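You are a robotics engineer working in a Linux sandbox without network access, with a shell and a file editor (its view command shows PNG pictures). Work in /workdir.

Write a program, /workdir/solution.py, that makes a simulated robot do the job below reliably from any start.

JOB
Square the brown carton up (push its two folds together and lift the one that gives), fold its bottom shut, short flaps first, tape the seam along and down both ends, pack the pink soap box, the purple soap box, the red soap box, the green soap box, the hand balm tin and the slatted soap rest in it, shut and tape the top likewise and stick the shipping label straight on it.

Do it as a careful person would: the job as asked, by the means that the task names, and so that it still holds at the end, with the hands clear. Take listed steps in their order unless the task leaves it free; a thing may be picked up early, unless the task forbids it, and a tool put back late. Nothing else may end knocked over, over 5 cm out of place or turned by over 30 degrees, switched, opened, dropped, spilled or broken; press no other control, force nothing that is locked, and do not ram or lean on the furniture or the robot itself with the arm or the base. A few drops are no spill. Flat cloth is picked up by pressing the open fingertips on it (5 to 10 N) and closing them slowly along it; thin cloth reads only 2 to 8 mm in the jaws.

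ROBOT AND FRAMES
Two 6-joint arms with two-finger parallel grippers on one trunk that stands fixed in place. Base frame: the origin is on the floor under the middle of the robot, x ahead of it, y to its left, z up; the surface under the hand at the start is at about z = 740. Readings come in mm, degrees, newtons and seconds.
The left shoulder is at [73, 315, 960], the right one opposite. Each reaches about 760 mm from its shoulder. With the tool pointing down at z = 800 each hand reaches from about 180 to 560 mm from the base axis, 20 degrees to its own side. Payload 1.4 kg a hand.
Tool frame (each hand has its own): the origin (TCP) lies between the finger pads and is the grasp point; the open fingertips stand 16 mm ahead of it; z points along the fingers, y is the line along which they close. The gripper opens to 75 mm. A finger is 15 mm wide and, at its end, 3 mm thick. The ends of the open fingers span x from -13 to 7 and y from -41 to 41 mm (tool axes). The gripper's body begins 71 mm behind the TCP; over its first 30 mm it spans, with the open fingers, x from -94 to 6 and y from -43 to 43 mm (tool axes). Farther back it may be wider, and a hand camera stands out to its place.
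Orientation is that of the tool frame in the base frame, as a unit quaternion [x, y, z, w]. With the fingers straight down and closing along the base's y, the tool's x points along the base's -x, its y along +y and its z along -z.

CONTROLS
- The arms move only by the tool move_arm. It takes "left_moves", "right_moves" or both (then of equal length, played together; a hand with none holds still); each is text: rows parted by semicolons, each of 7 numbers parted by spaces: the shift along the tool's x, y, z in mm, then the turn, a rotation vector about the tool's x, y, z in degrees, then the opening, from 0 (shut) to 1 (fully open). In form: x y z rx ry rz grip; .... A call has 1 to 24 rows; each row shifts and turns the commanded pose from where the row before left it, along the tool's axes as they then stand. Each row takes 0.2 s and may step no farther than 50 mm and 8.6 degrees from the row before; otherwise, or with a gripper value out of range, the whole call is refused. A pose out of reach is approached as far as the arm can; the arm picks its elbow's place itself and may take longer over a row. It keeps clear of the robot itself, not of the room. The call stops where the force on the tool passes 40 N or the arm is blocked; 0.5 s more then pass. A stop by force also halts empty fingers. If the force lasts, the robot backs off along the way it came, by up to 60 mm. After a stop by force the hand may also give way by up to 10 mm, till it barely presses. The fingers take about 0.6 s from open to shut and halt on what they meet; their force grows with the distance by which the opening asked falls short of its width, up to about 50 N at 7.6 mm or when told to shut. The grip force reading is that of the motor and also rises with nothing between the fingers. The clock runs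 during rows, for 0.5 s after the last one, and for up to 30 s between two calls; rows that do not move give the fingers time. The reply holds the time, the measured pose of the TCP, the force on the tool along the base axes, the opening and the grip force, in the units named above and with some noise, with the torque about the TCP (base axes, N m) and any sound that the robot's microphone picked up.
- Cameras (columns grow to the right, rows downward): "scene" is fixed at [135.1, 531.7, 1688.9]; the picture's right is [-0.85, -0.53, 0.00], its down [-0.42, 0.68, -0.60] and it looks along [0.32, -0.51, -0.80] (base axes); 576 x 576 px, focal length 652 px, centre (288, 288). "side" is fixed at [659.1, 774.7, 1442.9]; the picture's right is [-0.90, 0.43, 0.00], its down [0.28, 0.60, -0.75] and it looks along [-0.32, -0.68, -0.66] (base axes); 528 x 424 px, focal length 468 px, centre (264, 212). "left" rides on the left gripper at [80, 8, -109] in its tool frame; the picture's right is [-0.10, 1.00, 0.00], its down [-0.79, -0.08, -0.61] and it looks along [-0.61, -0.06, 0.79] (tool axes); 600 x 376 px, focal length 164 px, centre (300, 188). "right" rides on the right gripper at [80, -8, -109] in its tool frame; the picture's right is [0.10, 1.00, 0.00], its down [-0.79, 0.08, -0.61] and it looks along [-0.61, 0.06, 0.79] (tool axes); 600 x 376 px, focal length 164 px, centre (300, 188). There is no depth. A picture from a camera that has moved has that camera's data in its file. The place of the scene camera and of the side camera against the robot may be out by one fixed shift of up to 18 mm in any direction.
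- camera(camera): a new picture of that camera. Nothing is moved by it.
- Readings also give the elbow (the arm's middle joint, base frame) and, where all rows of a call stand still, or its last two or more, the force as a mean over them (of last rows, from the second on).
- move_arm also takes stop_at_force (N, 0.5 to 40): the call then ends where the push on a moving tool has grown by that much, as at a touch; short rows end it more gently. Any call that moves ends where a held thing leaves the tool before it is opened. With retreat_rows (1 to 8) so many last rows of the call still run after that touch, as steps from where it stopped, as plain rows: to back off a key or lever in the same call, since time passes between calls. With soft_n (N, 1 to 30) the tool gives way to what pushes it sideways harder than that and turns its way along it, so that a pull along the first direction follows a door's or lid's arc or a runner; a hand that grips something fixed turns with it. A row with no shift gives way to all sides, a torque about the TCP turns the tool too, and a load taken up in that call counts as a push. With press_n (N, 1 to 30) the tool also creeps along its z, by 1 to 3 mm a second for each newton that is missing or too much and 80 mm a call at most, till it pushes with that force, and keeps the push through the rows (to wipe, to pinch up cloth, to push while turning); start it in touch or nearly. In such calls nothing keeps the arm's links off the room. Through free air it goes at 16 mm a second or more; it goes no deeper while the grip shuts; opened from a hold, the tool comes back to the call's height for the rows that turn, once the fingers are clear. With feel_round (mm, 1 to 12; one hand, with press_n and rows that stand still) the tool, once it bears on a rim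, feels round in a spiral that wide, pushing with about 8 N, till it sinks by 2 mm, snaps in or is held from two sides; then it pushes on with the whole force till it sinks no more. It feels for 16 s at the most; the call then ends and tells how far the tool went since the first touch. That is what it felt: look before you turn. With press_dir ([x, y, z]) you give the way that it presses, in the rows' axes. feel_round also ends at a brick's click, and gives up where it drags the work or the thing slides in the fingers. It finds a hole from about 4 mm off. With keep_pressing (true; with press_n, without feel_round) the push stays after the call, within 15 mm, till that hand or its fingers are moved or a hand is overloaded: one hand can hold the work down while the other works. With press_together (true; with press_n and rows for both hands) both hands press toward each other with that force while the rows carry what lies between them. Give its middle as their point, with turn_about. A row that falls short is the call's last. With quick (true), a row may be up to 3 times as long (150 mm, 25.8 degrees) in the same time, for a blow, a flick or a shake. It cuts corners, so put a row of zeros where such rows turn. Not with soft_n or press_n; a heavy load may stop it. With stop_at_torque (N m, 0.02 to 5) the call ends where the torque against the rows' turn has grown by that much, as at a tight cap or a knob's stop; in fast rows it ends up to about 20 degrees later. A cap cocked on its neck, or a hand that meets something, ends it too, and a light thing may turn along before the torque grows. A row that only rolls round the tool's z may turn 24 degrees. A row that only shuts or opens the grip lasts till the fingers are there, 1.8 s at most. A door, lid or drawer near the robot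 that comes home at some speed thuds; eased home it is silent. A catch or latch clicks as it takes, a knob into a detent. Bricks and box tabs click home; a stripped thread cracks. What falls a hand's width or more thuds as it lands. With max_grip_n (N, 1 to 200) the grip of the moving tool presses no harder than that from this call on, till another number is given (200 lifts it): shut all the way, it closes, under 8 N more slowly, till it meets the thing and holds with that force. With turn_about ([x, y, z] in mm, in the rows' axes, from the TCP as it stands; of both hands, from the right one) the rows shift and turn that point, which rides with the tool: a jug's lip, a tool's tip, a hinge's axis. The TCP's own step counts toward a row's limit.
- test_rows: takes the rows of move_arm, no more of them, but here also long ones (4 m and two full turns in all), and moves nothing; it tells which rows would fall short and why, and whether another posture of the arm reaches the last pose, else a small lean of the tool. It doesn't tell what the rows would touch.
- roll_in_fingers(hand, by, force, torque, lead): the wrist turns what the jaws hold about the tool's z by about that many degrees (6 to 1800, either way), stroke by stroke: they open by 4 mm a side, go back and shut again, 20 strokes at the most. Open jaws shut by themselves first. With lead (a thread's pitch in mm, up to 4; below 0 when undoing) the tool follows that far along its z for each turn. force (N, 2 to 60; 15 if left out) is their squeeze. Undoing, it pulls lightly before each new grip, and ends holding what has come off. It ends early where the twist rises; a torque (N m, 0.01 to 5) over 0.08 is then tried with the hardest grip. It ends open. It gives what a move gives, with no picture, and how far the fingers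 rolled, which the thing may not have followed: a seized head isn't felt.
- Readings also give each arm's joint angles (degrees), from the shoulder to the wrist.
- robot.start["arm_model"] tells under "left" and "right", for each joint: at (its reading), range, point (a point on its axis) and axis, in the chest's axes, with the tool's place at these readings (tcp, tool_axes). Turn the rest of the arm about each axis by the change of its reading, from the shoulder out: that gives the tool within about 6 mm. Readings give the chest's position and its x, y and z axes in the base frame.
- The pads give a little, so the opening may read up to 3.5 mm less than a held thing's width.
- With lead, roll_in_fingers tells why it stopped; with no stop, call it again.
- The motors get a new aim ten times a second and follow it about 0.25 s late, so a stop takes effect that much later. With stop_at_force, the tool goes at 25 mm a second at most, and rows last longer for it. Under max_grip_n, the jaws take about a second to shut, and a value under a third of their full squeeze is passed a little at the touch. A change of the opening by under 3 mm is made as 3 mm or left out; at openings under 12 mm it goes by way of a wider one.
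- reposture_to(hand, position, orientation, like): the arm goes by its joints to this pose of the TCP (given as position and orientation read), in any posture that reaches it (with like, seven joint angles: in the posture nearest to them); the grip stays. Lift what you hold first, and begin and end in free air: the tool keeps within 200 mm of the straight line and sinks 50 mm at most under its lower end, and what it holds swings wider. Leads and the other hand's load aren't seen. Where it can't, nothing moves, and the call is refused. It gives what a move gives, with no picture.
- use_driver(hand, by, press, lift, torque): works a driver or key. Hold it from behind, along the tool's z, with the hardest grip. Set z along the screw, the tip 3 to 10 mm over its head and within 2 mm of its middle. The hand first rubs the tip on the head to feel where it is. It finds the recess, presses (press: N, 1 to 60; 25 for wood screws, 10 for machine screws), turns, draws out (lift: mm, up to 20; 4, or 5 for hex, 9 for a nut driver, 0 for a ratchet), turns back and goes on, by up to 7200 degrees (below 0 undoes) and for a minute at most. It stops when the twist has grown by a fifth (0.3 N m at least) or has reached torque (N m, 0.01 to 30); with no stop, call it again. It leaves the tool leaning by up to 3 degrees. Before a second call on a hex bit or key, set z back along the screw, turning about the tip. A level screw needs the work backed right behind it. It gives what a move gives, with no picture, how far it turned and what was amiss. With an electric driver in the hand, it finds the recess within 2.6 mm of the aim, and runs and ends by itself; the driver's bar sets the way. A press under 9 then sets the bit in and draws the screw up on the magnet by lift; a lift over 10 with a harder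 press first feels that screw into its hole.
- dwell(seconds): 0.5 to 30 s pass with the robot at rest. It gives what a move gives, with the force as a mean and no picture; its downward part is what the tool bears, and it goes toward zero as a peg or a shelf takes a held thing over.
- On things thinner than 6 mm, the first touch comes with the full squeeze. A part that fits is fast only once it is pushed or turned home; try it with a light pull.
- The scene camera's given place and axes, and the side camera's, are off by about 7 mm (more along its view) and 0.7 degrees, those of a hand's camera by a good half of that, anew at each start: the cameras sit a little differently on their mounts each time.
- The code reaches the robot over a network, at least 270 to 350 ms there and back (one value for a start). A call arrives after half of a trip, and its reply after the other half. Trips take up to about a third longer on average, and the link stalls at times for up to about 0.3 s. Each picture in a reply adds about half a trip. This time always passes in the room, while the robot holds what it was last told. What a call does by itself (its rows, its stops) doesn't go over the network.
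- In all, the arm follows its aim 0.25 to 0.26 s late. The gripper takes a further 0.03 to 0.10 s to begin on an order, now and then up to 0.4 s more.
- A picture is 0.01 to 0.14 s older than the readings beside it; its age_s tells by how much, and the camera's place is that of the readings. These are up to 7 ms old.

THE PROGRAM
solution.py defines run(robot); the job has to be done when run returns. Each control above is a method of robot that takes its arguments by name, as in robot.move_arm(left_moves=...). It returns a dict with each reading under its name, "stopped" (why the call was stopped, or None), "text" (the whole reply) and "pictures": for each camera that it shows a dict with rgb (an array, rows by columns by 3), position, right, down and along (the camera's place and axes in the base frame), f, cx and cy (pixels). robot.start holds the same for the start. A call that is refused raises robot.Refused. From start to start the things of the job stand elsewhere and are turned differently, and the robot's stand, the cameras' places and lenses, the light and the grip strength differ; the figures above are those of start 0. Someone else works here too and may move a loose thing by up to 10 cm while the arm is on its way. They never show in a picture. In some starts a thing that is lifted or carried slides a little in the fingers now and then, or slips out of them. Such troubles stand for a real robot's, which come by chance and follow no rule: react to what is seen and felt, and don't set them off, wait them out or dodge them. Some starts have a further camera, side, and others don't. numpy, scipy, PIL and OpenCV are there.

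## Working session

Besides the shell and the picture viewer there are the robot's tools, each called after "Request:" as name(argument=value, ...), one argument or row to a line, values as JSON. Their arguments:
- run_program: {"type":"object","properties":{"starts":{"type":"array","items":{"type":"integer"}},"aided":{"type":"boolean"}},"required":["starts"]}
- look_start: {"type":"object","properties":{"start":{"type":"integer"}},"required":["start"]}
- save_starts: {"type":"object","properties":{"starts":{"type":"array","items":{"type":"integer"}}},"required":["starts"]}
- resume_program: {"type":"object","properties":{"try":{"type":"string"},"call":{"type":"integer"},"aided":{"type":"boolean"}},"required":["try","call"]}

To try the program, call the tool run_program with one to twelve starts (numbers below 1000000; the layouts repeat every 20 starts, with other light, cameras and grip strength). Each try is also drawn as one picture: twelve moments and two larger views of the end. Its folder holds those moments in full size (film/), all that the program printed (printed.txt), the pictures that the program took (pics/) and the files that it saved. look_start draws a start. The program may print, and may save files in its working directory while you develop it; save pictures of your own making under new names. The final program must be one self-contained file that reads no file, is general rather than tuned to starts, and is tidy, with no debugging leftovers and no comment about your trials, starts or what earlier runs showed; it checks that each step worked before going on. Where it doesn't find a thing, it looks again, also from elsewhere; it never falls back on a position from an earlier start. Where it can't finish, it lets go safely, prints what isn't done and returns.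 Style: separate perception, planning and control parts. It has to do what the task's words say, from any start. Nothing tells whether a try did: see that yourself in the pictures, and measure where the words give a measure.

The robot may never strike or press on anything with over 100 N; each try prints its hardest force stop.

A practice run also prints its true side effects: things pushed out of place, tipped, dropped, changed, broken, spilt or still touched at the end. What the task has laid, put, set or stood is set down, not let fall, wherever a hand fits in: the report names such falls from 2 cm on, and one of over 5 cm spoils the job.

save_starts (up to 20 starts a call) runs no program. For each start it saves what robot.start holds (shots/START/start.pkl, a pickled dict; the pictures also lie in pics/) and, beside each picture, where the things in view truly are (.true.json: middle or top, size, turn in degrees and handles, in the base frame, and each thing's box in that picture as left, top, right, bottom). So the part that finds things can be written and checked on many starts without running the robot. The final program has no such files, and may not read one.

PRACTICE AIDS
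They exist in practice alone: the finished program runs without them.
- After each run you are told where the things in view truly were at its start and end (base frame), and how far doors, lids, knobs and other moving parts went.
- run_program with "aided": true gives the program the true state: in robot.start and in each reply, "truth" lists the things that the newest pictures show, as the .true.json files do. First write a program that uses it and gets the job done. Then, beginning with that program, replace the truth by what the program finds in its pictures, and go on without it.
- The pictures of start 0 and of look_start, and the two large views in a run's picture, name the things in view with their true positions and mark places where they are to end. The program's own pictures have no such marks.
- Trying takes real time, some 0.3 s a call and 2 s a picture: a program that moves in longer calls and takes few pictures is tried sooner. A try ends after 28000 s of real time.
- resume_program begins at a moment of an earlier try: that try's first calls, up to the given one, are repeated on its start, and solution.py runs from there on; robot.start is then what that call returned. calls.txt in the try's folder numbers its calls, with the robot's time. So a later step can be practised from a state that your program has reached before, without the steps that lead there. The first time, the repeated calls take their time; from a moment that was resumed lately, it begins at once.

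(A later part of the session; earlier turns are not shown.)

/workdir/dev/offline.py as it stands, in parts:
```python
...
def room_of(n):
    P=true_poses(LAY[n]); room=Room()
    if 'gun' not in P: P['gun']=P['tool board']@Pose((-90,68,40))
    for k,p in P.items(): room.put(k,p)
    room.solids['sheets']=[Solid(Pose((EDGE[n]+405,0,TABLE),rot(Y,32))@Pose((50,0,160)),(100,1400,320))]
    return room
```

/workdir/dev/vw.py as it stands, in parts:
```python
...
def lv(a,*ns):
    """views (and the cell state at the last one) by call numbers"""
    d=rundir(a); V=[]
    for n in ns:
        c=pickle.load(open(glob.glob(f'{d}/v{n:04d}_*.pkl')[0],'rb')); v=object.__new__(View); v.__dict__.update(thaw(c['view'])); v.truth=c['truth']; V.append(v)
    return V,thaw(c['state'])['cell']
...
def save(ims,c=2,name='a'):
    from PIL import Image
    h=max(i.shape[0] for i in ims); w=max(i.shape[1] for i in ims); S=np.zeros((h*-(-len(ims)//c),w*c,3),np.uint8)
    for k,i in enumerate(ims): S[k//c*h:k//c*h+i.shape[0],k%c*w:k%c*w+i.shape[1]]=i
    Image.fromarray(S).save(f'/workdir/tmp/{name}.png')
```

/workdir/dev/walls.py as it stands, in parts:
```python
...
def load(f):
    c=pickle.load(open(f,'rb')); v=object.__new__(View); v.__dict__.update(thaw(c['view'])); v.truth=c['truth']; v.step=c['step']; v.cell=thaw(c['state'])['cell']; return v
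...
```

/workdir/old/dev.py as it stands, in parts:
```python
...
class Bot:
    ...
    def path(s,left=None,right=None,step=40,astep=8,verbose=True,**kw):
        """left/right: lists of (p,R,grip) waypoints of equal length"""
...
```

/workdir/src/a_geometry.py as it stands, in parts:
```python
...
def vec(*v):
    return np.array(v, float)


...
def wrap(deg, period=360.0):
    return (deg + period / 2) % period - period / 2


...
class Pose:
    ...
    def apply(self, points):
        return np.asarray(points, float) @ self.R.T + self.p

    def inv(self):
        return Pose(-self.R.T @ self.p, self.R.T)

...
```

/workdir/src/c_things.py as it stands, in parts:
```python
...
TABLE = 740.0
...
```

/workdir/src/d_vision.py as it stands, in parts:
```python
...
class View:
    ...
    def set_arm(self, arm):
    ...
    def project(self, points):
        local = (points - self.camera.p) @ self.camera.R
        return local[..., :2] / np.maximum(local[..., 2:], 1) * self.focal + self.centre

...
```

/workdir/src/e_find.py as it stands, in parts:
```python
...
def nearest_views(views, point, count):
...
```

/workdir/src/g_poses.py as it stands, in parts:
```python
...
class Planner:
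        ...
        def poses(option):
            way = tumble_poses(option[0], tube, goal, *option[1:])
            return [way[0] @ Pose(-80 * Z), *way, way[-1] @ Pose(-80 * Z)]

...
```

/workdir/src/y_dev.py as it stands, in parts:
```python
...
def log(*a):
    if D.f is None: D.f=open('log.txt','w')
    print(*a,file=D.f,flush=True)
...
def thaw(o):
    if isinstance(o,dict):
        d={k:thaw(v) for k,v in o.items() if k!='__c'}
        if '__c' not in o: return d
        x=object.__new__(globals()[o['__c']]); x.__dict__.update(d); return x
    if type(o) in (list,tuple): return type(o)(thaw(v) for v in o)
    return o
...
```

```bash
cd /workdir && ./lg 95 301 | sed -n '/== 7 /,/holds at/p' | cut -c1-170;  ./lg 95 311 | sed -n '/== 12 /,/== 14/p' | grep -v standing | cut -c1-150; cat src/e_find.py | sed -n '/^def find_thing/,$p' | head -110
```

```text
== 7 fetch_gun [155] t=319.0 real 376
 regrasp at (366,-362,-95.0) 1.00
 gun (396,-350,3.6) z40 up1 sure 0.76 
 TEXT[161] ['stopped in row 9 (right hand): the held thing left the tool; the commanded pose is now the measured one']
!! [161] Trouble('a move ended early (stopped in row 9 (right hand): the held thing left the tool; the commanded pose is now the measured one)') ['fetch_gun:2162', 'swing
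 gun (389,-369,3.7) z40 up1 sure 0.69 
 standing (429,-42,60.6) flaps [50 53 87 84] sh 87.4 sure 0.99
 standing (429,-42,61.1) flaps [4 6 -6 -5] sh 87.1 sure 0.59
 standing (429,-42,60.7) flaps [8 5 48 50] sh 87.4 sure 0.66
 standing (429,-42,60.7) flaps [8 5 92 92] sh 87.4 sure 0.62
 standing (429,-42,60.7) flaps [8 53 88 88] sh 87.4 sure 0.80
 standing (429,-42,60.6) flaps [17 53 88 88] sh 87.3 sure 0.84
 standing (429,-42,60.6) flaps [50 53 88 88] sh 87.3 sure 0.98
 standing (429,-42,60.7) flaps [52 85 90 85] sh 87.3 sure 0.89
 regrasp at (366,-362,-95.0) 1.00
 gun (389,-369,3.4) z40 up1 sure 0.77 
 gun (364,-364,-94.6) z40 up1 sure 0.78 
== 8 tape_seam [186] t=382.1 real 446
 gun (366,-363,-94.7) z40 up1 sure 0.75 
 standing (427,-41,61.1) flaps [52 52 86 87] sh 87.8 sure 0.78
 [196] seen [-2.6 -157.8 42.2] sure 0.47 roller [-1.4 -154.9 44.4] F [-0.8 0 -4.4] w21.8
 holds at [-0.2 67.1 -9.6]
== 12 find_goods [266] t=555.6 real 679
 pink soap box (485,402,-5.6) z11 up1 sure 0.48 
 pink soap box (513,400,-6.7) z11 up1 sure 0.50 
 pink soap box (513,400,-6.7) z11 up1 sure 0.48 
 pink soap box (508,401,-6.1) z11 up1 sure 0.91 
 purple soap box (387,319,-4.0) z11 up1 sure 0.96 
 red soap box (532,341,-72.6) z11 up1 sure 0.06 
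 red soap box (475,468,-96.4) z27 up0 sure 0.27 
 red soap box (518,451,-4.3) z-0 up1 sure 0.00 
 red soap box (438,425,-91.7) z38 up0 sure 0.42 
 red soap box (581,397,0.6) z11 up1 sure 0.19 
 red soap box (811,62,52.1) z-0 up1 sure 0.33 
 red soap box (815,59,60.2) z-0 up1 sure 0.33 
!! [281] Trouble("the red soap box can't be found") ['find_goods:2362', 'look_for_thing:1736']
 pink soap box (486,401,-5.4) z11 up1 sure 0.49 
 pink soap box (410,422,-92.0) z11 up1 sure 0.93 
 purple soap box (388,319,-4.0) z11 up1 sure 0.95 
 red soap box (509,399,-6.0) z11 up1 sure 0.77 
 green soap box (500,309,-7.9) z11 up1 sure 0.97 
 hand balm tin (607,393,-4.8) z11 up1 sure 0.78 
 slatted soap rest (616,300,-4.7) z11 up1 sure 0.96 
== 13 pack the pink soap box [294] t=621.7 real 758
 pick pink soap box 0.56
 pink soap box (447,463,-88.8) z-0 up1 sure 0.32 
 pink soap box (447,476,-91.3) z-0 up1 sure 0.31 
 pink soap box (447,463,-88.8) z-0 up1 sure 0.32 
!! [299] Trouble("the pink soap box isn't where it was") ['step:2443', 'pack:2430', 'take_for_packing:2411', 'pick_up:2372']
 pink soap box (395,411,178.4) z11 up1 sure 1.00 
 pick pink soap box 0.79
 pink soap box (394,409,177.9) z11 up1 sure 1.00 
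 pink soap box (345,-29,59.9) z8 up1 sure 0.81 
== 14 pack the purple soap box [327] t=697.0 real 838
def find_thing(views, room, name, guess, span, turns, step=4.0):
    """Finds a thing of known shape, puts it into the room, and tells how sure that is (0 to 1)."""
    pose, _, sure = find(nearest_views(views, guess.p, 4), SHAPES[name], guess, span, turns,
                         room.without("table", name), step)
    room.put(name, pose)
    return sure


def find_level(views, room, name, guess, span):
    """A thing that lies as high as guess, and how sure that is."""
    pose, _, sure = find(views, SHAPES[name], guess, span, range(-span // 3, span // 3 + 1, 5), room.without("table", name))
    return pose, sure


def find_gun(views, room, name, guess, span):
    """The gun on its board or on the bare table, and how sure that is."""
    found = []
    for floor in (TABLE + BOARD, TABLE):
        found.append(find_level(views, room, name, upright((*guess.p[:2], floor + GUN_HALF), guess.yaw), span))
        if found[0][1] > 0.6:
            break
    return max(found, key=lambda result: result[1] + 0.08 * (result is found[0]))


def find_item(views, room, name, guess, span):
    """One of the goods in the attitude of guess, on whatever bears it where it is found, and how sure that is."""
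    def round_about(start, span):
        turns = [0] if "tin" in name and not on_edge(guess) else range(-min(span // 2, 90), min(span // 2, 90) + 1, 6)
        spot, _, sure = max((find(views, lambda spot: shape(spot @ attitude), start, span, turns, others, taken=taken)
                             for shape in guises(name)), key=lambda result: result[2])
        return spot, sure

    start, _ = footing(name, guess)
    attitude, others = start.inv() @ guess, room.without("table", name)
    taken = [solid for each in GOODS if each != name for solid in room.solids.get(each, ())]
    spot, sure = round_about(start, span)
    if sure < PLAIN and span == NEARBY:
        spot, sure = max((spot, sure), round_about(start, 120), key=lambda result: result[1])
    floor = room.floor_under(spot.p, name)
    if abs(floor - spot.p[2]) > 4:
        ray = spot.p - views[0].camera.p
        spot, sure = round_about(spot.shifted(ray * (floor - spot.p[2]) / ray[2]), 24)
    if "rest" in name:
        slat_off = [round_about(spot @ Pose(side * SLAT_PITCH * X), 0) for side in (-1, 1)]
        spot, sure = max((spot, sure), *slat_off, key=lambda result: result[1])
    return spot @ attitude, sure


def find_strayed(views, room, name, guess, span):
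    """One of the goods that may have fallen, however it has come to rest, and how sure that is."""
    spot, _ = footing(name, guess)
    found = [find_item(views, room, name, spot @ attitude, span + 135) for attitude in attitudes(name)]
    return max(found, key=lambda result: result[1] - 0.25 * on_edge(result[0]))


def map_bench(views, arms, room):
    """Finds the arms' errors and the things on the bench. Tells how sure the least sure finding is."""
    others = room.without("table")
    guess = search(views[:1], lying_carton, upright((370, 50, TABLE), 0), 160, range(-20, 21, 4), 8)[0]
    fitted, poses, _ = calibrate(arms, views[:1], {"carton": guess}, others, (24, 16, 10, 6))
    fitted, poses, fit = calibrate(fitted, views, poses, others, (24, 16, 10, 6, 4, 3, 2))
    arms.update(fitted)
    room.put("carton", poses["carton"])
    sure = [fit.share,
            find_thing(views, room, "feeder", upright((470, -440, TABLE + BOARD + FEEDER_HEIGHT), 0), 200, range(-24, 25, 6), 6)]
    beside = upright((*room.poses["feeder"].p[:2], TABLE), room.poses["feeder"].yaw)
    sure += [find_thing(views, room, "gun", beside @ Pose((-120, 130, BOARD + GUN_HALF)), 130, range(-18, 19, 3)),
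             find_thing(views, room, "tool board", beside @ Pose((-35, 62, 0)), 60, range(-6, 7, 3)),
             find_thing(views, room, "goods board", upright((420, 350, TABLE), 0), 190, range(-90, 90, 3), 6)]
    room.solids["goods"] = resting((315, 155, SOAP[2]), None)(room.poses["goods board"].shifted(Z * BOARD))
    room.solids["sheets"] = find_sheets(views, room.without("table"))
    room.solids["wall"] = wall_solids(room.poses["tool board"])
    return sure


def find_held_gun(view, gun, grip, carton):
    """Where the gun that hangs from the fingers at grip truly is against the carton, and how sure that is."""
    def slid(numbers):
        return gun @ Pose(numbers[:3]).turned(from_rotvec(numbers[3:]), grip)

    fits = [Fit([view], lambda numbers: ([view.camera], hanging_gun_solids(slid(numbers)) + carton.solids()), np.zeros(6),
                (8, 3, 5, 1, 6, 1), [], PULL_IN, vec(0, 0, 0, 0, sag, 0), play=4) for sag in (0, -8, 8, 16)]
    on_gun = [fit.agrees[fit.marks[0][2] < 4].sum() / max(15, (fit.marks[0][2] < 4).sum()) if fit.marks else 0 for fit in fits]
    return slid(fits[np.argmax(on_gun)].numbers), max(on_gun)


def tape_contrast(views, carton):
    """For spots along the seam: by how much more its colour is saturated there than on the flaps beside it."""
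    spots = carton.place.apply([[(x, y, carton.top) for x in (-9, 9, -52, 52)] for y in range(-96, 97, 16)])
    contrasts = []
    for view in views:
        pixels = view.project(spots)
        saturation = np.where(view.shows(pixels), view.colours(pixels)[..., 1], np.nan)
        contrasts.append(saturation[:, :2].mean(axis=1) - saturation[:, 2:].mean(axis=1))
    return np.nan_to_num(np.fmax.reduce(contrasts), nan=1.0)


def find_lying(views, guess, shears, span, others):
    """The carton on a long wall, opened to about one of these angles: its place, its angle, and how sure that is."""
    place, (shear,), sure = find(views, lying_carton, guess, span, range(-span // 5, span // 5 + 1, 4), others, 5,
                                 PULL_IN, [(shear,) for shear in shears], (8,))
    return place, shear, sure


def find_standing(views, expected, span, others):
    """The standing carton with its upper flaps and its walls as they are, and how sure that is."""
    place, (shear, *flaps), sure = find(views, lambda place, shear, *flaps: expected.at(place, flaps, shear).solids(),
                                        expected.place, span, range(-span // 3, span // 3 + 1, 5), others, 5, PULL_IN,
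                                        [(expected.shear, *expected.flaps)], (3, 10, 10, 10, 10))
    return expected.at(place, flaps, shear), sure
```

```bash
cd /workdir && ./lg 95 319 | head -12 | cut -c1-220; for r in 93 95; do ./lg $r "" "####\|goods board" | cut -c1-160 | paste - - ; done 2>/dev/null | head -30; cat dev/vw.py; grep -n "def survey" -A22 src/j_steps.py
```

```text
#### 095_start319
== 0 survey [0] t=0.0 real 0
 sure [9.4 6.6 7.6 7.6 3.4]
 
== 1 square_up [36] t=94.4 real 91
 slide to (385,70,6.0)
 lying (388,22,8.0) shear 2 sure 0.99
 lying (387,64,5.9) shear 2 sure 1.00
 slide to (387,64,5.9)
 push at (387,64,5.9) 20
 lying (387,64,5.9) shear 2 sure 0.95
 level left [1.6 117 -2.5]
#### 093_start200	#### 093_start202
#### 093_start204	#### 093_start206
#### 093_start207	#### 093_start210
#### 093_start211	#### 093_start212
#### 093_start215	#### 093_start216
#### 093_start217	#### 093_start219
#### 095_start301	#### 095_start303
#### 095_start305	#### 095_start308
#### 095_start309	#### 095_start310
#### 095_start311	#### 095_start313
#### 095_start314	#### 095_start316
#### 095_start318	#### 095_start319
"""views saved by a run"""
exec(open('/workdir/dev/rec.py').read().split("if __name__")[0])
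def lv(a,*ns):
    """views (and the cell state at the last one) by call numbers"""
    d=rundir(a); V=[]
    for n in ns:
        c=pickle.load(open(glob.glob(f'{d}/v{n:04d}_*.pkl')[0],'rb')); v=object.__new__(View); v.__dict__.update(thaw(c['view'])); v.truth=c['truth']; V.append(v)
    return V,thaw(c['state'])['cell']
def marked(views,fit,s=1.5):
    ims=[cv2.resize(v.rgb,None,fx=s,fy=s,interpolation=cv2.INTER_CUBIC) for v in views]; k=0
    for i,px,_ in fit.marks:
        for u in px: cv2.circle(ims[i],tuple(np.int32(((u+.5)*s-.5)*16)),18,(0,255,0) if fit.agrees[k] else (255,0,255),-1,cv2.LINE_AA,4); k+=1
    return ims
def save(ims,c=2,name='a'):
    from PIL import Image
    h=max(i.shape[0] for i in ims); w=max(i.shape[1] for i in ims); S=np.zeros((h*-(-len(ims)//c),w*c,3),np.uint8)
    for k,i in enumerate(ims): S[k//c*h:k//c*h+i.shape[0],k%c*w:k%c*w+i.shape[1]]=i
    Image.fromarray(S).save(f'/workdir/tmp/{name}.png')
4:def survey(cell):
5-    """Looks over the bench from many postures, to find the things and how the arms truly stand."""
6-    cell.room.solids["unknown"] = [Solid(Pose((450, 0, TABLE + 55)), (700, 1400, 90)),
7-                                   Solid(Pose((700, 0, 900), rot(Y, SHEET_LEAN)), (100, 900, 500))]
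8-    cell.park("left")
9-    views = []
10-    for hand in reversed(HANDS):
11-        for pose in survey_poses(hand):
12-            cell.travel(hand, pose, 0)
13-            views.append(cell.view(hand))
14-        cell.park(hand)
15-    cell.room.remove("unknown")
16-    sure = map_bench(views, cell.arms.model, cell.room)
17-    log("   sure", np.array(sure) * 10); log_things(cell)  #DEV
18-    if min(sure) < 0.3:
19-        raise Trouble("not all things on the bench can be made out")
20-    cell.shear, cell.gun_home = FLAT_SHEAR, cell.room.poses["gun"]
21-
22-
23-def look_at_lying(cell, shears):
24-    middle = cell.room.poses["carton"](0, -80 * cos(cell.shear), 80 * sin(cell.shear))
25-    cell.look_for("carton", middle, functools.partial(cell.note_carton, shears=shears))
26-    return cell.room.poses["carton"]
```

```bash
cd /workdir && cat > tmp/s1.py <<'E'
exec(open('/workdir/dev/vw.py').read())
for d in sorted(glob.glob('runs/09[135]_start*')):
    n=int(d.split('start')[1]); vs=sorted(glob.glob(d+'/v0*.pkl')); k=int(os.path.basename(vs[14])[1:5])
    V,cell=lv(d[5:8]+'_'+str(n),k); r=room_of(n%20); out=[]
    for name in ('goods board','tool board','feeder','gun'):
        a,b=cell['room']['poses'][name] if isinstance(cell,dict) else cell.room.poses[name],r.poses[name]
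        out.append(f"{name[:6]} {(b.inv().apply(a.p)[:2]).round()} {wrap(a.yaw-b.yaw,180):.0f}")
    print(d[5:],*out,[l.strip() for l in open(d+'/log.txt') if ' sure [' in l][0],sep=' | ')
E
python3 tmp/s1.py; sed -n '/^class Fit/,$p' src/d_vision.py | head -5; sed -n '/^def search/,/^def calibrate/p' src/d_vision.py src/e_find.py | head -70
```

```text
class Fit:
    """Adjusts a model's numbers till its outline lies on the views' edges.
    model(numbers) gives the views' camera poses and the solids; spread says how far each number may be off."""

    EDGE_NOISE = 2.0  # pixels, as neighbouring points err alike
def search(views, shape, guess, span, turns, step, taken=()):
    """Tries a shape at places round the guess, but not inside the solids of taken. Gives the best pose,
    and by how much its stuff lies more inside its outline than outside (0 to 1)."""
    line = np.arange(-span, span + 0.1, max(step, span / 70))
    shifts = np.stack(np.meshgrid(line, line, [0.0]), axis=-1).reshape(-1, 3)
    scores, counts = np.zeros((2, len(turns), len(shifts)))
    stuffs = np.array([solid.stuff or "" for solid in shape(guess)])
    for view in views:
        hsv = view.colours()
        maps = {stuff: np.where(view.hidden, np.nan, cv2.GaussianBlur(likeness(hsv, stuff), (0, 0), 1)).astype(np.float32)
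                for stuff in set(stuffs) - {""}}
        mask, view.hidden = view.hidden, np.zeros_like(view.hidden)
        for i, turn in enumerate(turns):
            points, normals, owners = outline(view, shape(nudged(guess, (0, 0, turn))), [], 2.5 * step)
            for stuff, like in maps.items():
                own = stuffs[owners] == stuff
                if own.any():
                    pixels = view.project(points[own] + shifts[:, None])
                    aside = normals[own] * np.maximum(0.8 * step * view.focal / view.depth(points[own]), 1.5)[:, None]
                    contrast = sample(like, pixels - aside, np.nan) - sample(like, pixels + aside, np.nan)
                    scores[i] += np.nansum(contrast, axis=1)
                    counts[i] += 0.35 * own.sum() + 0.65 * np.isfinite(contrast).sum(axis=1)
        view.hidden = mask
    scores /= np.maximum(counts, 6)
    if taken:
        scores[:, Solids(taken).gaps(np.c_[guess.p + 15 * Z + shifts, np.full(len(shifts), 12)]) < 0] = -1
    i, j = np.unravel_index(scores.argmax(), scores.shape)
    return nudged(guess, (*shifts[j, :2], turns[i])), scores[i, j]


# --------------------------------------------------------------------------------------
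# Perception: finding the things and the arms' errors
# --------------------------------------------------------------------------------------
FINE, PULL_IN = (5, 3, 2, 2), (10, 6, 4, 3, 2, 2)  # pixels searched for an edge, round by round
NEARBY, PLAIN = 45, 0.78


def calibrate(arms, views, poses, others, reaches):Traceback (most recent call last):
  File "/workdir/tmp/s1.py", line 6, in <module>
    a,b=cell['room']['poses'][name] if isinstance(cell,dict) else cell.room.poses[name],r.poses[name]
        ~~~~~~~~~~~~^^^^^^^^^
TypeError: 'Room' object is not subscriptable
```

```bash
cd /workdir && sed -i "s/cell\['room'\]\['poses'\]\[name\] if isinstance(cell,dict) else cell.room.poses\[name\]/cell['room'].poses[name]/" tmp/s1.py && python3 tmp/s1.py; sed -n '/^def likeness/,/^def [a-z]*(/p;/^STUFF/,/^$/p' src/d_vision.py | head -40;  sed -n '/^def find(/,/^def find_thing/p;/^def nearest_views/,/^$/p' src/e_find.py src/d_vision.py| head -40
```

```text
091_start106 | goods  [-5. -2.] 1 | tool b [-2. -5.] -0 | feeder [-0. -3.] -0 | gun [ -6. -11.] 1 | sure [9.1 4.9 8.1 8.5 6.4]
091_start109 | goods  [-1.  1.] 0 | tool b [-1. -2.] 0 | feeder [-1. -0.] -0 | gun [ -7. -11.] 1 | sure [9.5 6.6 8.4 7.8 5.3]
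091_start114 | goods  [-0. -4.] -0 | tool b [ 2. -4.] 1 | feeder [ 2. -2.] 1 | gun [ -4. -13.] 2 | sure [9.3 6.2 8.4 8.4 5.9]
091_start116 | goods  [-5. -1.] 0 | tool b [ 2. -3.] -0 | feeder [ 4. -2.] -1 | gun [ -2. -12.] 1 | sure [9.1 6.4 8.2 9.3 5.5]
091_start117 | goods  [1. 3.] 0 | tool b [-2. -1.] 0 | feeder [ 0. -1.] -0 | gun [ -7. -11.] 1 | sure [9.5 6.9 8.3 8.1 6.8]
091_start121 | goods  [-3.  1.] 0 | tool b [-4. -2.] -0 | feeder [-3. -1.] -1 | gun [-10. -11.] 1 | sure [9.6 7.5 7.6 8.4 6.7]
091_start123 | goods  [-1.  2.] -0 | tool b [-4. -1.] -0 | feeder [-4.  0.] -1 | gun [-10. -10.] 0 | sure [9.5 8.1 7.7 8.2 5.9]
091_start125 | goods  [2. 0.] -1 | tool b [-4. -3.] 0 | feeder [-3. -1.] 1 | gun [-11. -11.] 0 | sure [9.4 6.1 7.5 7.3 5.1]
091_start128 | goods  [0. 1.] -1 | tool b [-3.  0.] -0 | feeder [-3.  1.] -1 | gun [-9. -7.] 0 | sure [9.3 6.7 8.3 7.5 5.2]
091_start130 | goods  [-1.  2.] 0 | tool b [ 1. -1.] -0 | feeder [2. 0.] -1 | gun [ -6. -10.] 1 | sure [9.7 5.3 7.5 7.5 5.1]
091_start133 | goods  [-2.  1.] -0 | tool b [-3. -2.] -0 | feeder [-2.  0.] -1 | gun [-9. -9.] -0 | sure [9.3 5.2 8.5 7.7 6.1]
091_start138 | goods  [1. 2.] -1 | tool b [-4.  2.] -1 | feeder [-5.  2.] -1 | gun [-10.  -4.] -1 | sure [9.6 7.1 8.2 7.8 4.9]
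093_start200 | goods  [-1.  2.] 0 | tool b [-1. -2.] -0 | feeder [-1. -1.] -0 | gun [ -8. -11.] 0 | sure [9.6 6.2 6.6 7.8 6.3]
093_start202 | goods  [0. 1.] -0 | tool b [-3. -3.] 0 | feeder [-3. -1.] -0 | gun [ -9. -11.] 1 | sure [9.4 6.9 8.6 7.8 4.5]
093_start204 | goods  [-2.  3.] -1 | tool b [-1. -0.] -0 | feeder [-0.  1.] -1 | gun [ -7. -10.] 0 | sure [9.5 6.7 7.4 6.4 5.7]
093_start206 | goods  [-6. -1.] 1 | tool b [-3. -2.] -1 | feeder [-1. -0.] -1 | gun [-5. -9.] 0 | sure [9.3 6.2 8.8 7.8 6.3]
093_start207 | goods  [-1.  2.] -0 | tool b [-2. -1.] 0 | feeder [-1. -1.] -0 | gun [ -7. -10.] 1 | sure [9.4 7.  8.3 9.  5.8]
093_start210 | goods  [-1.  2.] 0 | tool b [ 0. -1.] 0 | feeder [ 1. -0.] -1 | gun [ -7. -11.] 1 | sure [9.7 6.9 7.1 8.5 5.5]
093_start211 | goods  [-2.  1.] 0 | tool b [-1. -1.] -0 | feeder [-1.  1.] -1 | gun [-10. -10.] 0 | sure [9.7 7.3 5.3 7.9 6. ]
093_start212 | goods  [1. 3.] 0 | tool b [ 2. -4.] 0 | feeder [ 2. -2.] -0 | gun [ -4. -12.] 1 | sure [9.4 5.5 7.4 6.9 5.8]
093_start215 | goods  [ 2. -1.] -0 | tool b [-2. -2.] 0 | feeder [-1. -0.] 0 | gun [-10. -12.] 1 | sure [9.6 6.  6.5 7.8 6.4]
093_start216 | goods  [-6.  1.] 0 | tool b [ 2. -2.] -0 | feeder [ 5. -1.] -1 | gun [ -1. -11.] 1 | sure [9.2 6.3 7.8 9.5 5.1]
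093_start217 | goods  [1. 0.] 0 | tool b [-3. -3.] -0 | feeder [ 1. -3.] -0 | gun [ -7. -13.] 1 | sure [9.6 6.  7.8 8.2 6.8]
093_start219 | goods  [0. 1.] -1 | tool b [-3. -0.] 0 | feeder [-2.  0.] -0 | gun [-10. -11.] 1 | sure [9.4 6.5 7.5 7.4 5.8]
095_start301 | goods  [-2. -1.] 0 | tool b [-3. -4.] -0 | feeder [-2. -3.] -1 | gun [-10. -13.] 1 | sure [9.6 6.8 7.9 7.9 6.5]
095_start303 | goods  [2. 1.] -0 | tool b [-1. -2.] -1 | feeder [-0. -1.] -1 | gun [ -7. -11.] 0 | sure [9.4 7.1 7.3 8.4 4.9]
095_start305 | goods  [ 0. -2.] -1 | tool b [-2. -4.] 0 | feeder [-0. -2.] 0 | gun [ -9. -12.] -0 | sure [9.4 5.5 6.8 7.7 5.1]
095_start308 | goods  [ 2. -0.] -1 | tool b [-1. -1.] 0 | feeder [-0.  1.] -0 | gun [-7. -9.] 0 | sure [9.5 6.7 8.6 7.8 6.2]
095_start309 | goods  [-2.  2.] 0 | tool b [-1. -0.] 1 | feeder [0. 1.] 0 | gun [ -7. -10.] 1 | sure [9.5 7.8 8.3 8.8 5.9]
095_start310 | goods  [-3. -0.] 0 | tool b [-1. -2.] 0 | feeder [-0. -2.] -0 | gun [ -9. -12.] 1 | sure [9.6 7.1 6.8 8.1 5.4]
095_start311 | goods  [1. 1.] 0 | tool b [ 2. -2.] -0 | feeder [ 4. -1.] -1 | gun [ -6. -11.] 1 | sure [9.7 5.4 6.3 7.3 5.2]
095_start313 | goods  [-1.  0.] -0 | tool b [-3. -3.] 0 | feeder [-1. -2.] -1 | gun [ -9. -11.] 0 | sure [9.6 6.1 8.1 7.7 5.8]
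095_start314 | goods  [-0. -6.] -0 | tool b [ 0. -4.] 1 | feeder [ 0. -3.] 1 | gun [ -6. -14.] 2 | sure [9.4 6.  8.6 8.9 5.9]
095_start316 | goods  [-4. -1.] 0 | tool b [ 3. -3.] -0 | feeder [ 6. -1.] -1 | gun [ -1. -12.] 1 | sure [9.2 6.4 8.4 7.9 5.7]
095_start318 | goods  [3. 2.] -1 | tool b [-4.  1.] -1 | feeder [-4.  2.] -2 | gun [-9. -5.] -1 | sure [9.6 6.4 8.3 7.6 4.9]
095_start319 | goods  [ 2. 69.] -1 | tool b [-3. -0.] 0 | feeder [-1.  1.] -0 | gun [ -9. -10.] 1 | sure [9.4 6.6 7.6 7.6 3.4]
def likeness(hsv, stuff):
    """From 0 to 1: how much these colours look like the stuff."""
    hue, hue_range, least_sat, most_sat, least_value, most_value = LOOKS[stuff]
    h, s, v = np.moveaxis(hsv, -1, 0)
    room = ((hue_range - np.abs(wrap(h - hue))) / 8, (s - least_sat) / 0.1, (most_sat - s) / 0.1,
            (v - least_value) / 0.15, (most_value - v) / 0.15)
    return np.clip(functools.reduce(np.minimum, room) + 0.5, 0, 1)


def sample(image, pixels, outside=None):
def nearest_views(views, point, count):
    def cost(view):
        seen = view.depth(point) > 50 and view.shows(view.project(point)[None])[0]
        ray = point - view.camera.p
        return np.linalg.norm(ray) ** 2 / max(-ray[2], 1) + (0 if seen else 1e4)

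def find(views, shape, guess, span, turns, others, step=4.0, reaches=FINE, more=((),), more_spread=(), taken=()):
    """Fits shape(pose, *more numbers) at the guess and, unless it plainly lies there, at the best place of a search.
    Gives the pose, the further numbers, and how well the outline agrees (0 to 1)."""
    def fitted(start, numbers):
        pose, fit = settle(views, shape, start, others, reaches, numbers, more_spread)
        return pose, fit.numbers[3:], fit.share

    found = [fitted(guess, more[0])] if span <= NEARBY else []
    if not found or found[0][2] < PLAIN:
        searched = [(*search(views, lambda pose: shape(pose, *numbers), guess, span, list(turns), step, taken), numbers)
                    for numbers in more]
        start, contrast, numbers = max(searched, key=lambda result: result[1])
        pose, numbers, share = fitted(start, numbers)
        found.append((pose, numbers, min(share, 2.5 * contrast)))
    return max(found, key=lambda result: result[2])


def find_sheets(views, others):
    """The sheets of paper that lean at the back of the bench, as one slab for each strip of the table."""
    xs, slabs = np.arange(480, 800, 4.0), []
    for middle in range(-420, 421, 70):
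        spots = np.array([(x, middle + y, TABLE) for x in xs for y in (-24, -8, 8, 24)])
        shades = []
        for view in views:
            pixels = view.project(spots)
            seen = view.shows(pixels) & (view.depth(spots) > 50)
            for near in (0 * X, -25 * X, 25 * Y, -25 * Y):
                seen &= Solids(others).hits(view.camera.p, spots + near - view.camera.p).min(axis=0) > 1
            shades.append(np.ma.array(view.colours(pixels[:, None])[:, 0, 2], mask=~seen).reshape(len(xs), -1))
        shades = np.ma.hstack(shades)
        rises = shades[4:] - shades[:-4]
        rise = np.ma.median(rises, axis=1).filled(0) * (rises.count(axis=1) >= 10)
        if rise.max() > 0.12:
            foot = xs[np.argmax(rise > max(0.12, 0.5 * rise.max())) + 2]
```

```bash
cd /workdir && cat > tmp/s2.py <<'E'
exec(open('/workdir/dev/vw.py').read())
d='runs/095_start319'; vs=sorted(glob.glob(d+'/v0*.pkl')); ks=[int(os.path.basename(v)[1:5]) for v in vs]
V,_=lv('95_319',*ks[:14]); _,cell=lv('95_319',ks[14]); room=cell['room']; r=room_of(19)
for v in V: v.set_arm(cell['plan'].arms[v.hand]) if hasattr(v,'set_arm') else None
print([k for k in V[0].__dict__]); print([k for k in ks if 270<k<290])
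G,_=lv('95_319',*[k for k in ks if 278<k<285])
ims=[]
for v in nearest_views(V,vec(420,350,TABLE),4)+G:
    im=v.rgb.copy()
    for P,c in ((room.poses['goods board'],(255,0,255)),(r.poses['goods board'],(0,255,0))):
        cv2.polylines(im,[np.int32(v.project(P.apply([(165,85,11),(165,-85,11),(-165,-85,11),(-165,85,11)])))],True,c)
    ims.append(im)
save(ims,3)
E
python3 tmp/s2.py; grep -n "^LOOKS" -A8 src/d_vision.py; sed -n '/^class View/,/^def outline/p' src/d_vision.py | head -40
```

```text
5:LOOKS = {"card": (35, 16, 0.2, 0.72, 0.25, 9), "wood": (32, 16, 0.38, 1.1, 0.1, 0.95),
6-         "slats": (32, 14, 0.4, 0.9, 0.62, 9), "tape": (34, 12, 0.66, 1.1, 0.3, 9),
7-         "pink": (345, 22, 0.14, 0.6, 0.5, 9), "red": (0, 18, 0.57, 1.1, 0.2, 9),
8-         "purple": (284, 40, 0.17, 1.1, 0.03, 9), "green": (120, 42, 0.16, 1.1, 0.12, 9),
9-         "white": (0, 360, -1, 0.2, 0.95, 9), "dark": (0, 360, -1, 1.1, -1, 0.36),
10-         "table": (0, 360, -1, 0.12, 0.45, 1.35)}
11-
12-
13-def likeness(hsv, stuff):
class View:
    """A hand camera's picture, with the posture it was taken in and the parts that the robot hides."""

    def __init__(self, picture, arm, opening, in_the_way, grey=None):
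        self.hand, self.opening, self.in_the_way = arm.hand, opening, in_the_way
        self.rgb = cv2.GaussianBlur(picture["rgb"], (0, 0), 0.6)
        self.focal, self.centre = picture["f"], vec(picture["cx"], picture["cy"]) - 0.5
        self.joints = joints_for(arm.hand, camera_pose(picture) @ arm.given_mount.inv())
        self.set_arm(arm)
        self.grey = self._table_colour() if grey is None else grey

    def set_arm(self, arm):
        self.tool = arm.at(self.joints)
        self.camera = self.tool @ arm.mount
        self.hidden = np.zeros(self.rgb.shape[:2], np.uint8)
        parts = [list(itertools.product((-94, 8), (-48, 48), (-62, -125)))]
        for side in (1, -1):
            inner = side * self.opening / 2
            finger = ((7, 4, 17), (-13, 4, 17), (8, 12, -20), (8, 29, -50), (8, 29, -65), (-94, 29, -55))
            parts.append([(x, inner + side * y, z) for x, out, z in finger for y in (0, out)])
        for corners in parts:
            cv2.fillConvexPoly(self.hidden, cv2.convexHull(np.int32(self.project(self.tool.apply(corners)))), 1)
        for *centre, radius in self.in_the_way:
            depth = self.depth(vec(*centre))
            if depth > 30:
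                size = 1.2 * radius * self.focal * np.linalg.norm(centre - self.camera.p) / depth ** 2
                cv2.circle(self.hidden, tuple(np.int32(self.project(vec(*centre)))), int(min(size, 200)), 1, -1)
        self.hidden = cv2.dilate(self.hidden, np.ones((9, 9), np.uint8))

    def depth(self, points):
        return (points - self.camera.p) @ self.camera.R[:, 2]

    def project(self, points):
        local = (points - self.camera.p) @ self.camera.R
        return local[..., :2] / np.maximum(local[..., 2:], 1) * self.focal + self.centre

    def rays(self, pixels):
        return np.c_[(pixels - self.centre) / self.focal, np.ones(len(pixels))] @ self.camera.R.T

    def shows(self, pixels):Traceback (most recent call last):
  File "/workdir/tmp/s2.py", line 4, in <module>
    for v in V: v.set_arm(cell['plan'].arms[v.hand]) if hasattr(v,'set_arm') else None
                          ~~~~^^^^^^^^
KeyError: 'plan'
```

View /workdir/tmp/a.png

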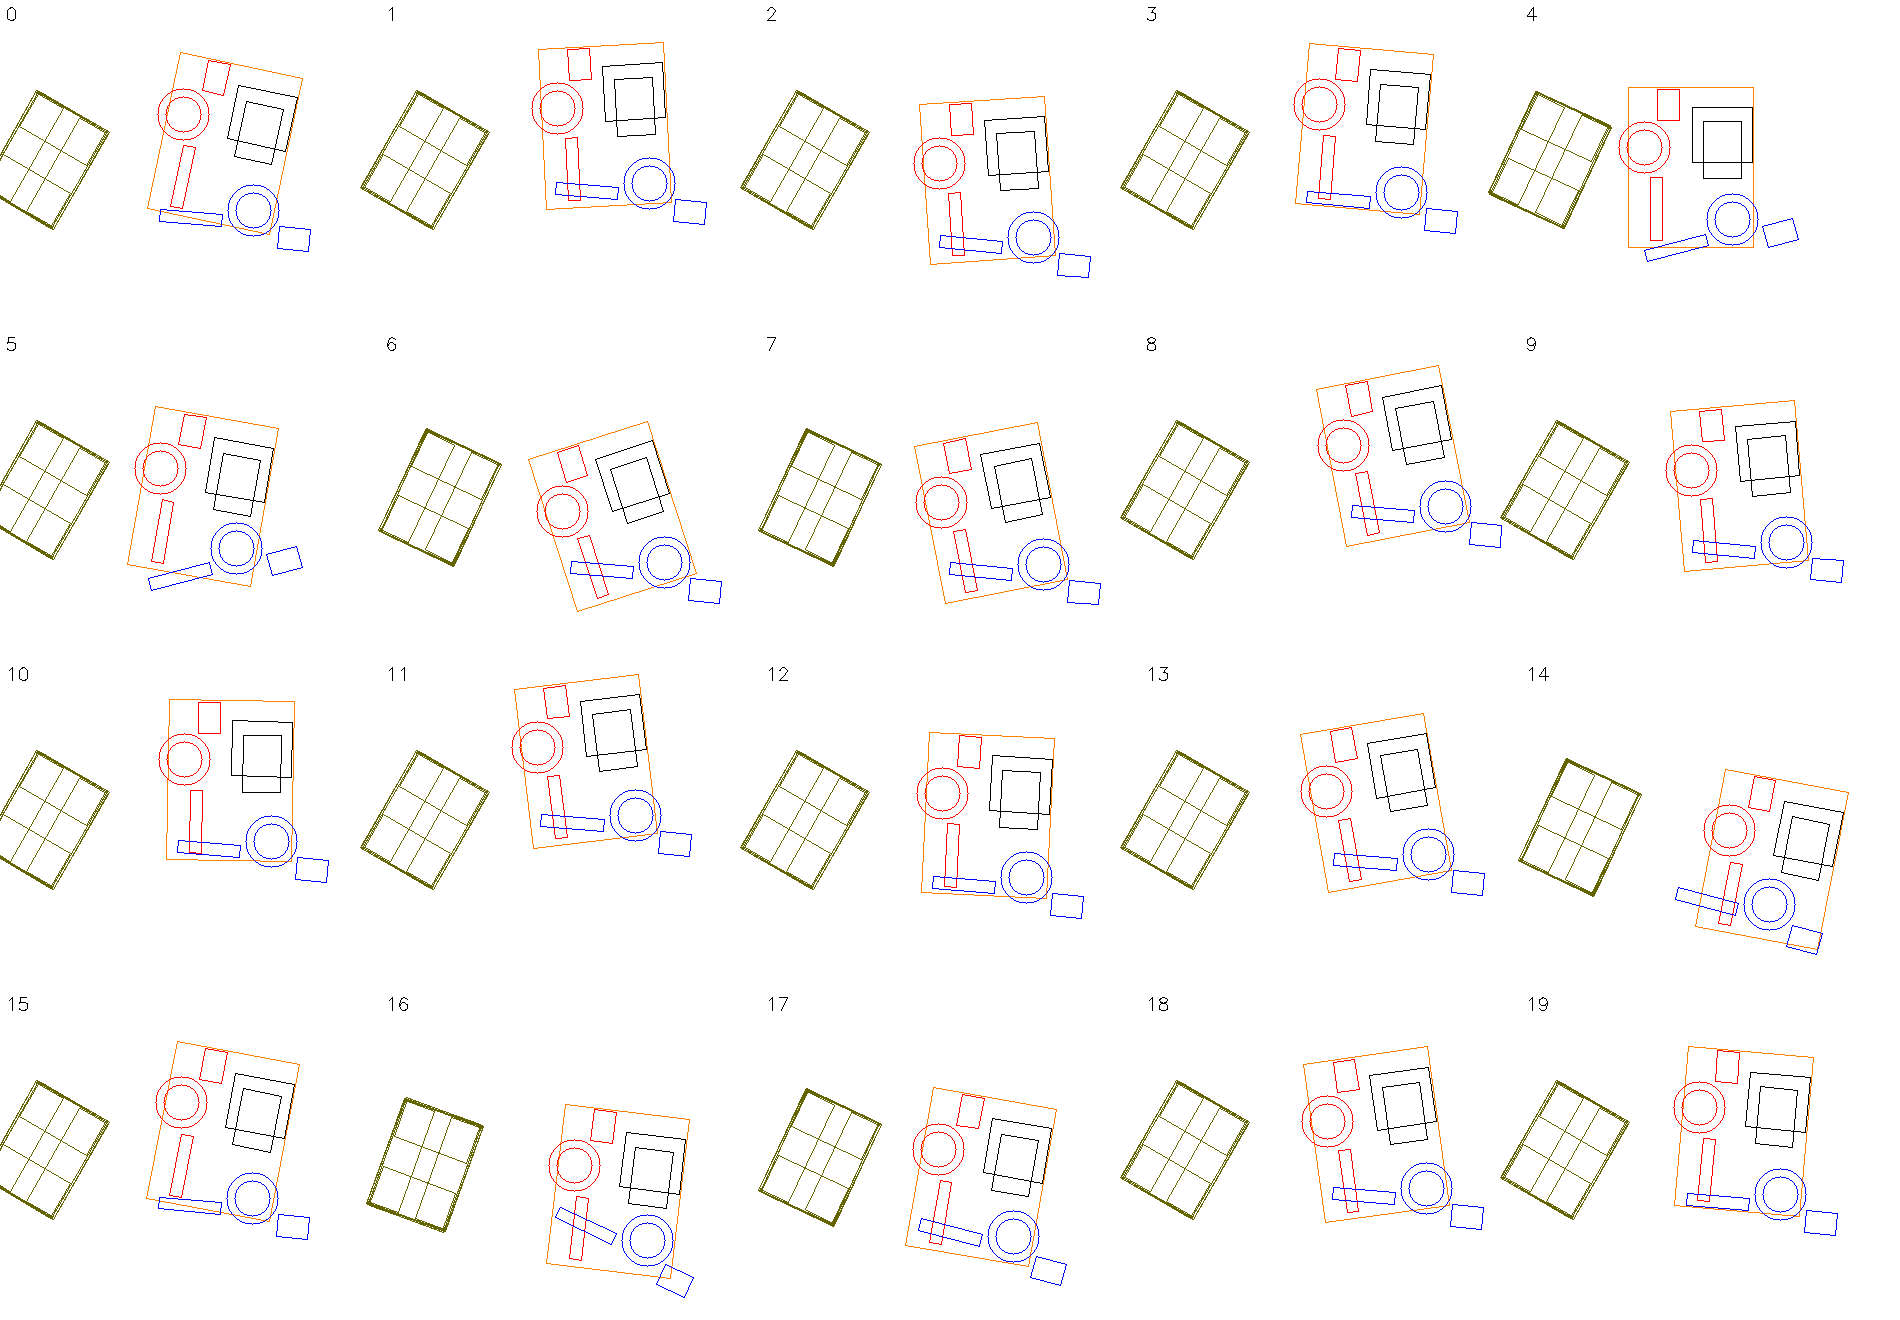

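```bash
cd /workdir && grep -n "def keep_view" -B12 -A8 src/y_dev.py | cut -c1-230 | head -40
```

```text
12-    if isinstance(o,dict): return {k:freeze(v) for k,v in o.items()}
13-    if type(o) in (list,tuple): return type(o)(freeze(v) for v in o)
14-    if type(o).__name__ in ('Pose','Solid','Room','Carton','CartonOnEnd','Arm','View'): return {'__c':type(o).__name__,**freeze(o.__dict__)}
15-    return o
16-def thaw(o):
17-    if isinstance(o,dict):
18-        d={k:thaw(v) for k,v in o.items() if k!='__c'}
19-        if '__c' not in o: return d
20-        x=object.__new__(globals()[o['__c']]); x.__dict__.update(d); return x
21-    if type(o) in (list,tuple): return type(o)(thaw(v) for v in o)
22-    return o
23-def state(c): return freeze(dict(cell={k:v for k,v in c.__dict__.items() if k not in('arms','plan')},told=c.arms.told,opening=c.arms.opening,model=c.arms.model,n=D.n,all=D.all))
24:def keep_view(v):
25-    pickle.dump(dict(view=freeze({k:x for k,x in v.__dict__.items()}),truth=D.seen,step=D.step,state=state(D.cell)),open(f'v{D.n:04d}_{v.hand[0]}.pkl','wb'))
26-class Spy:
27-    def __init__(s,r): s.r=r; s.start=r.start; s.Refused=r.Refused
28-    def __getattr__(s,k):
29-        def call(**kw):
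30-            r=getattr(s.r,k)(**kw); D.n+=1
31-            if k=='camera':
32-                D.seen={t['name']:t for t in r.get('truth',[])}; D.all.update(D.seen)
```

```bash
cd /workdir && cat > tmp/s3.py <<'E'
exec(open('/workdir/dev/vw.py').read())
def survey_of(d):
    """survey views with calibrated arms, the first two goods views, the room after the survey"""
    vs=sorted(glob.glob(d+'/v0*.pkl')); ks=[int(os.path.basename(v)[1:5]) for v in vs]; a=d[5:8]+'_'+d.split('start')[1]
    V,_=lv(a,*ks[:14]); st=thaw(pickle.load(open(vs[14],'rb'))['state'])
    for v in V: v.set_arm(st['model'][v.hand])
    line=[l for l in open(d+'/log.txt') if l.startswith('== 12 ')]; G=[]
    if line: k=int(line[0].split('[')[1].split(']')[0]); G=lv(a,*[x for x in ks if x>k][:2])[0]
    return V,G,st['cell']['room']
if __name__=='__main__':
    V,G,room=survey_of('runs/095_start319'); r=room_of(19); ims=[]
    for v in nearest_views(V,vec(420,350,TABLE),4)+G:
        im=v.rgb.copy()
        for P,c in ((room.poses['goods board'],(255,0,255)),(r.poses['goods board'],(0,255,0))):
            cv2.polylines(im,[np.int32(v.project(P.apply([(165,85,11),(165,-85,11),(-165,-85,11),(-165,85,11)])))],True,c)
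        ims.append(im)
    save(ims,3)
E
python3 tmp/s3.py && echo ok
```

```text
ok
```

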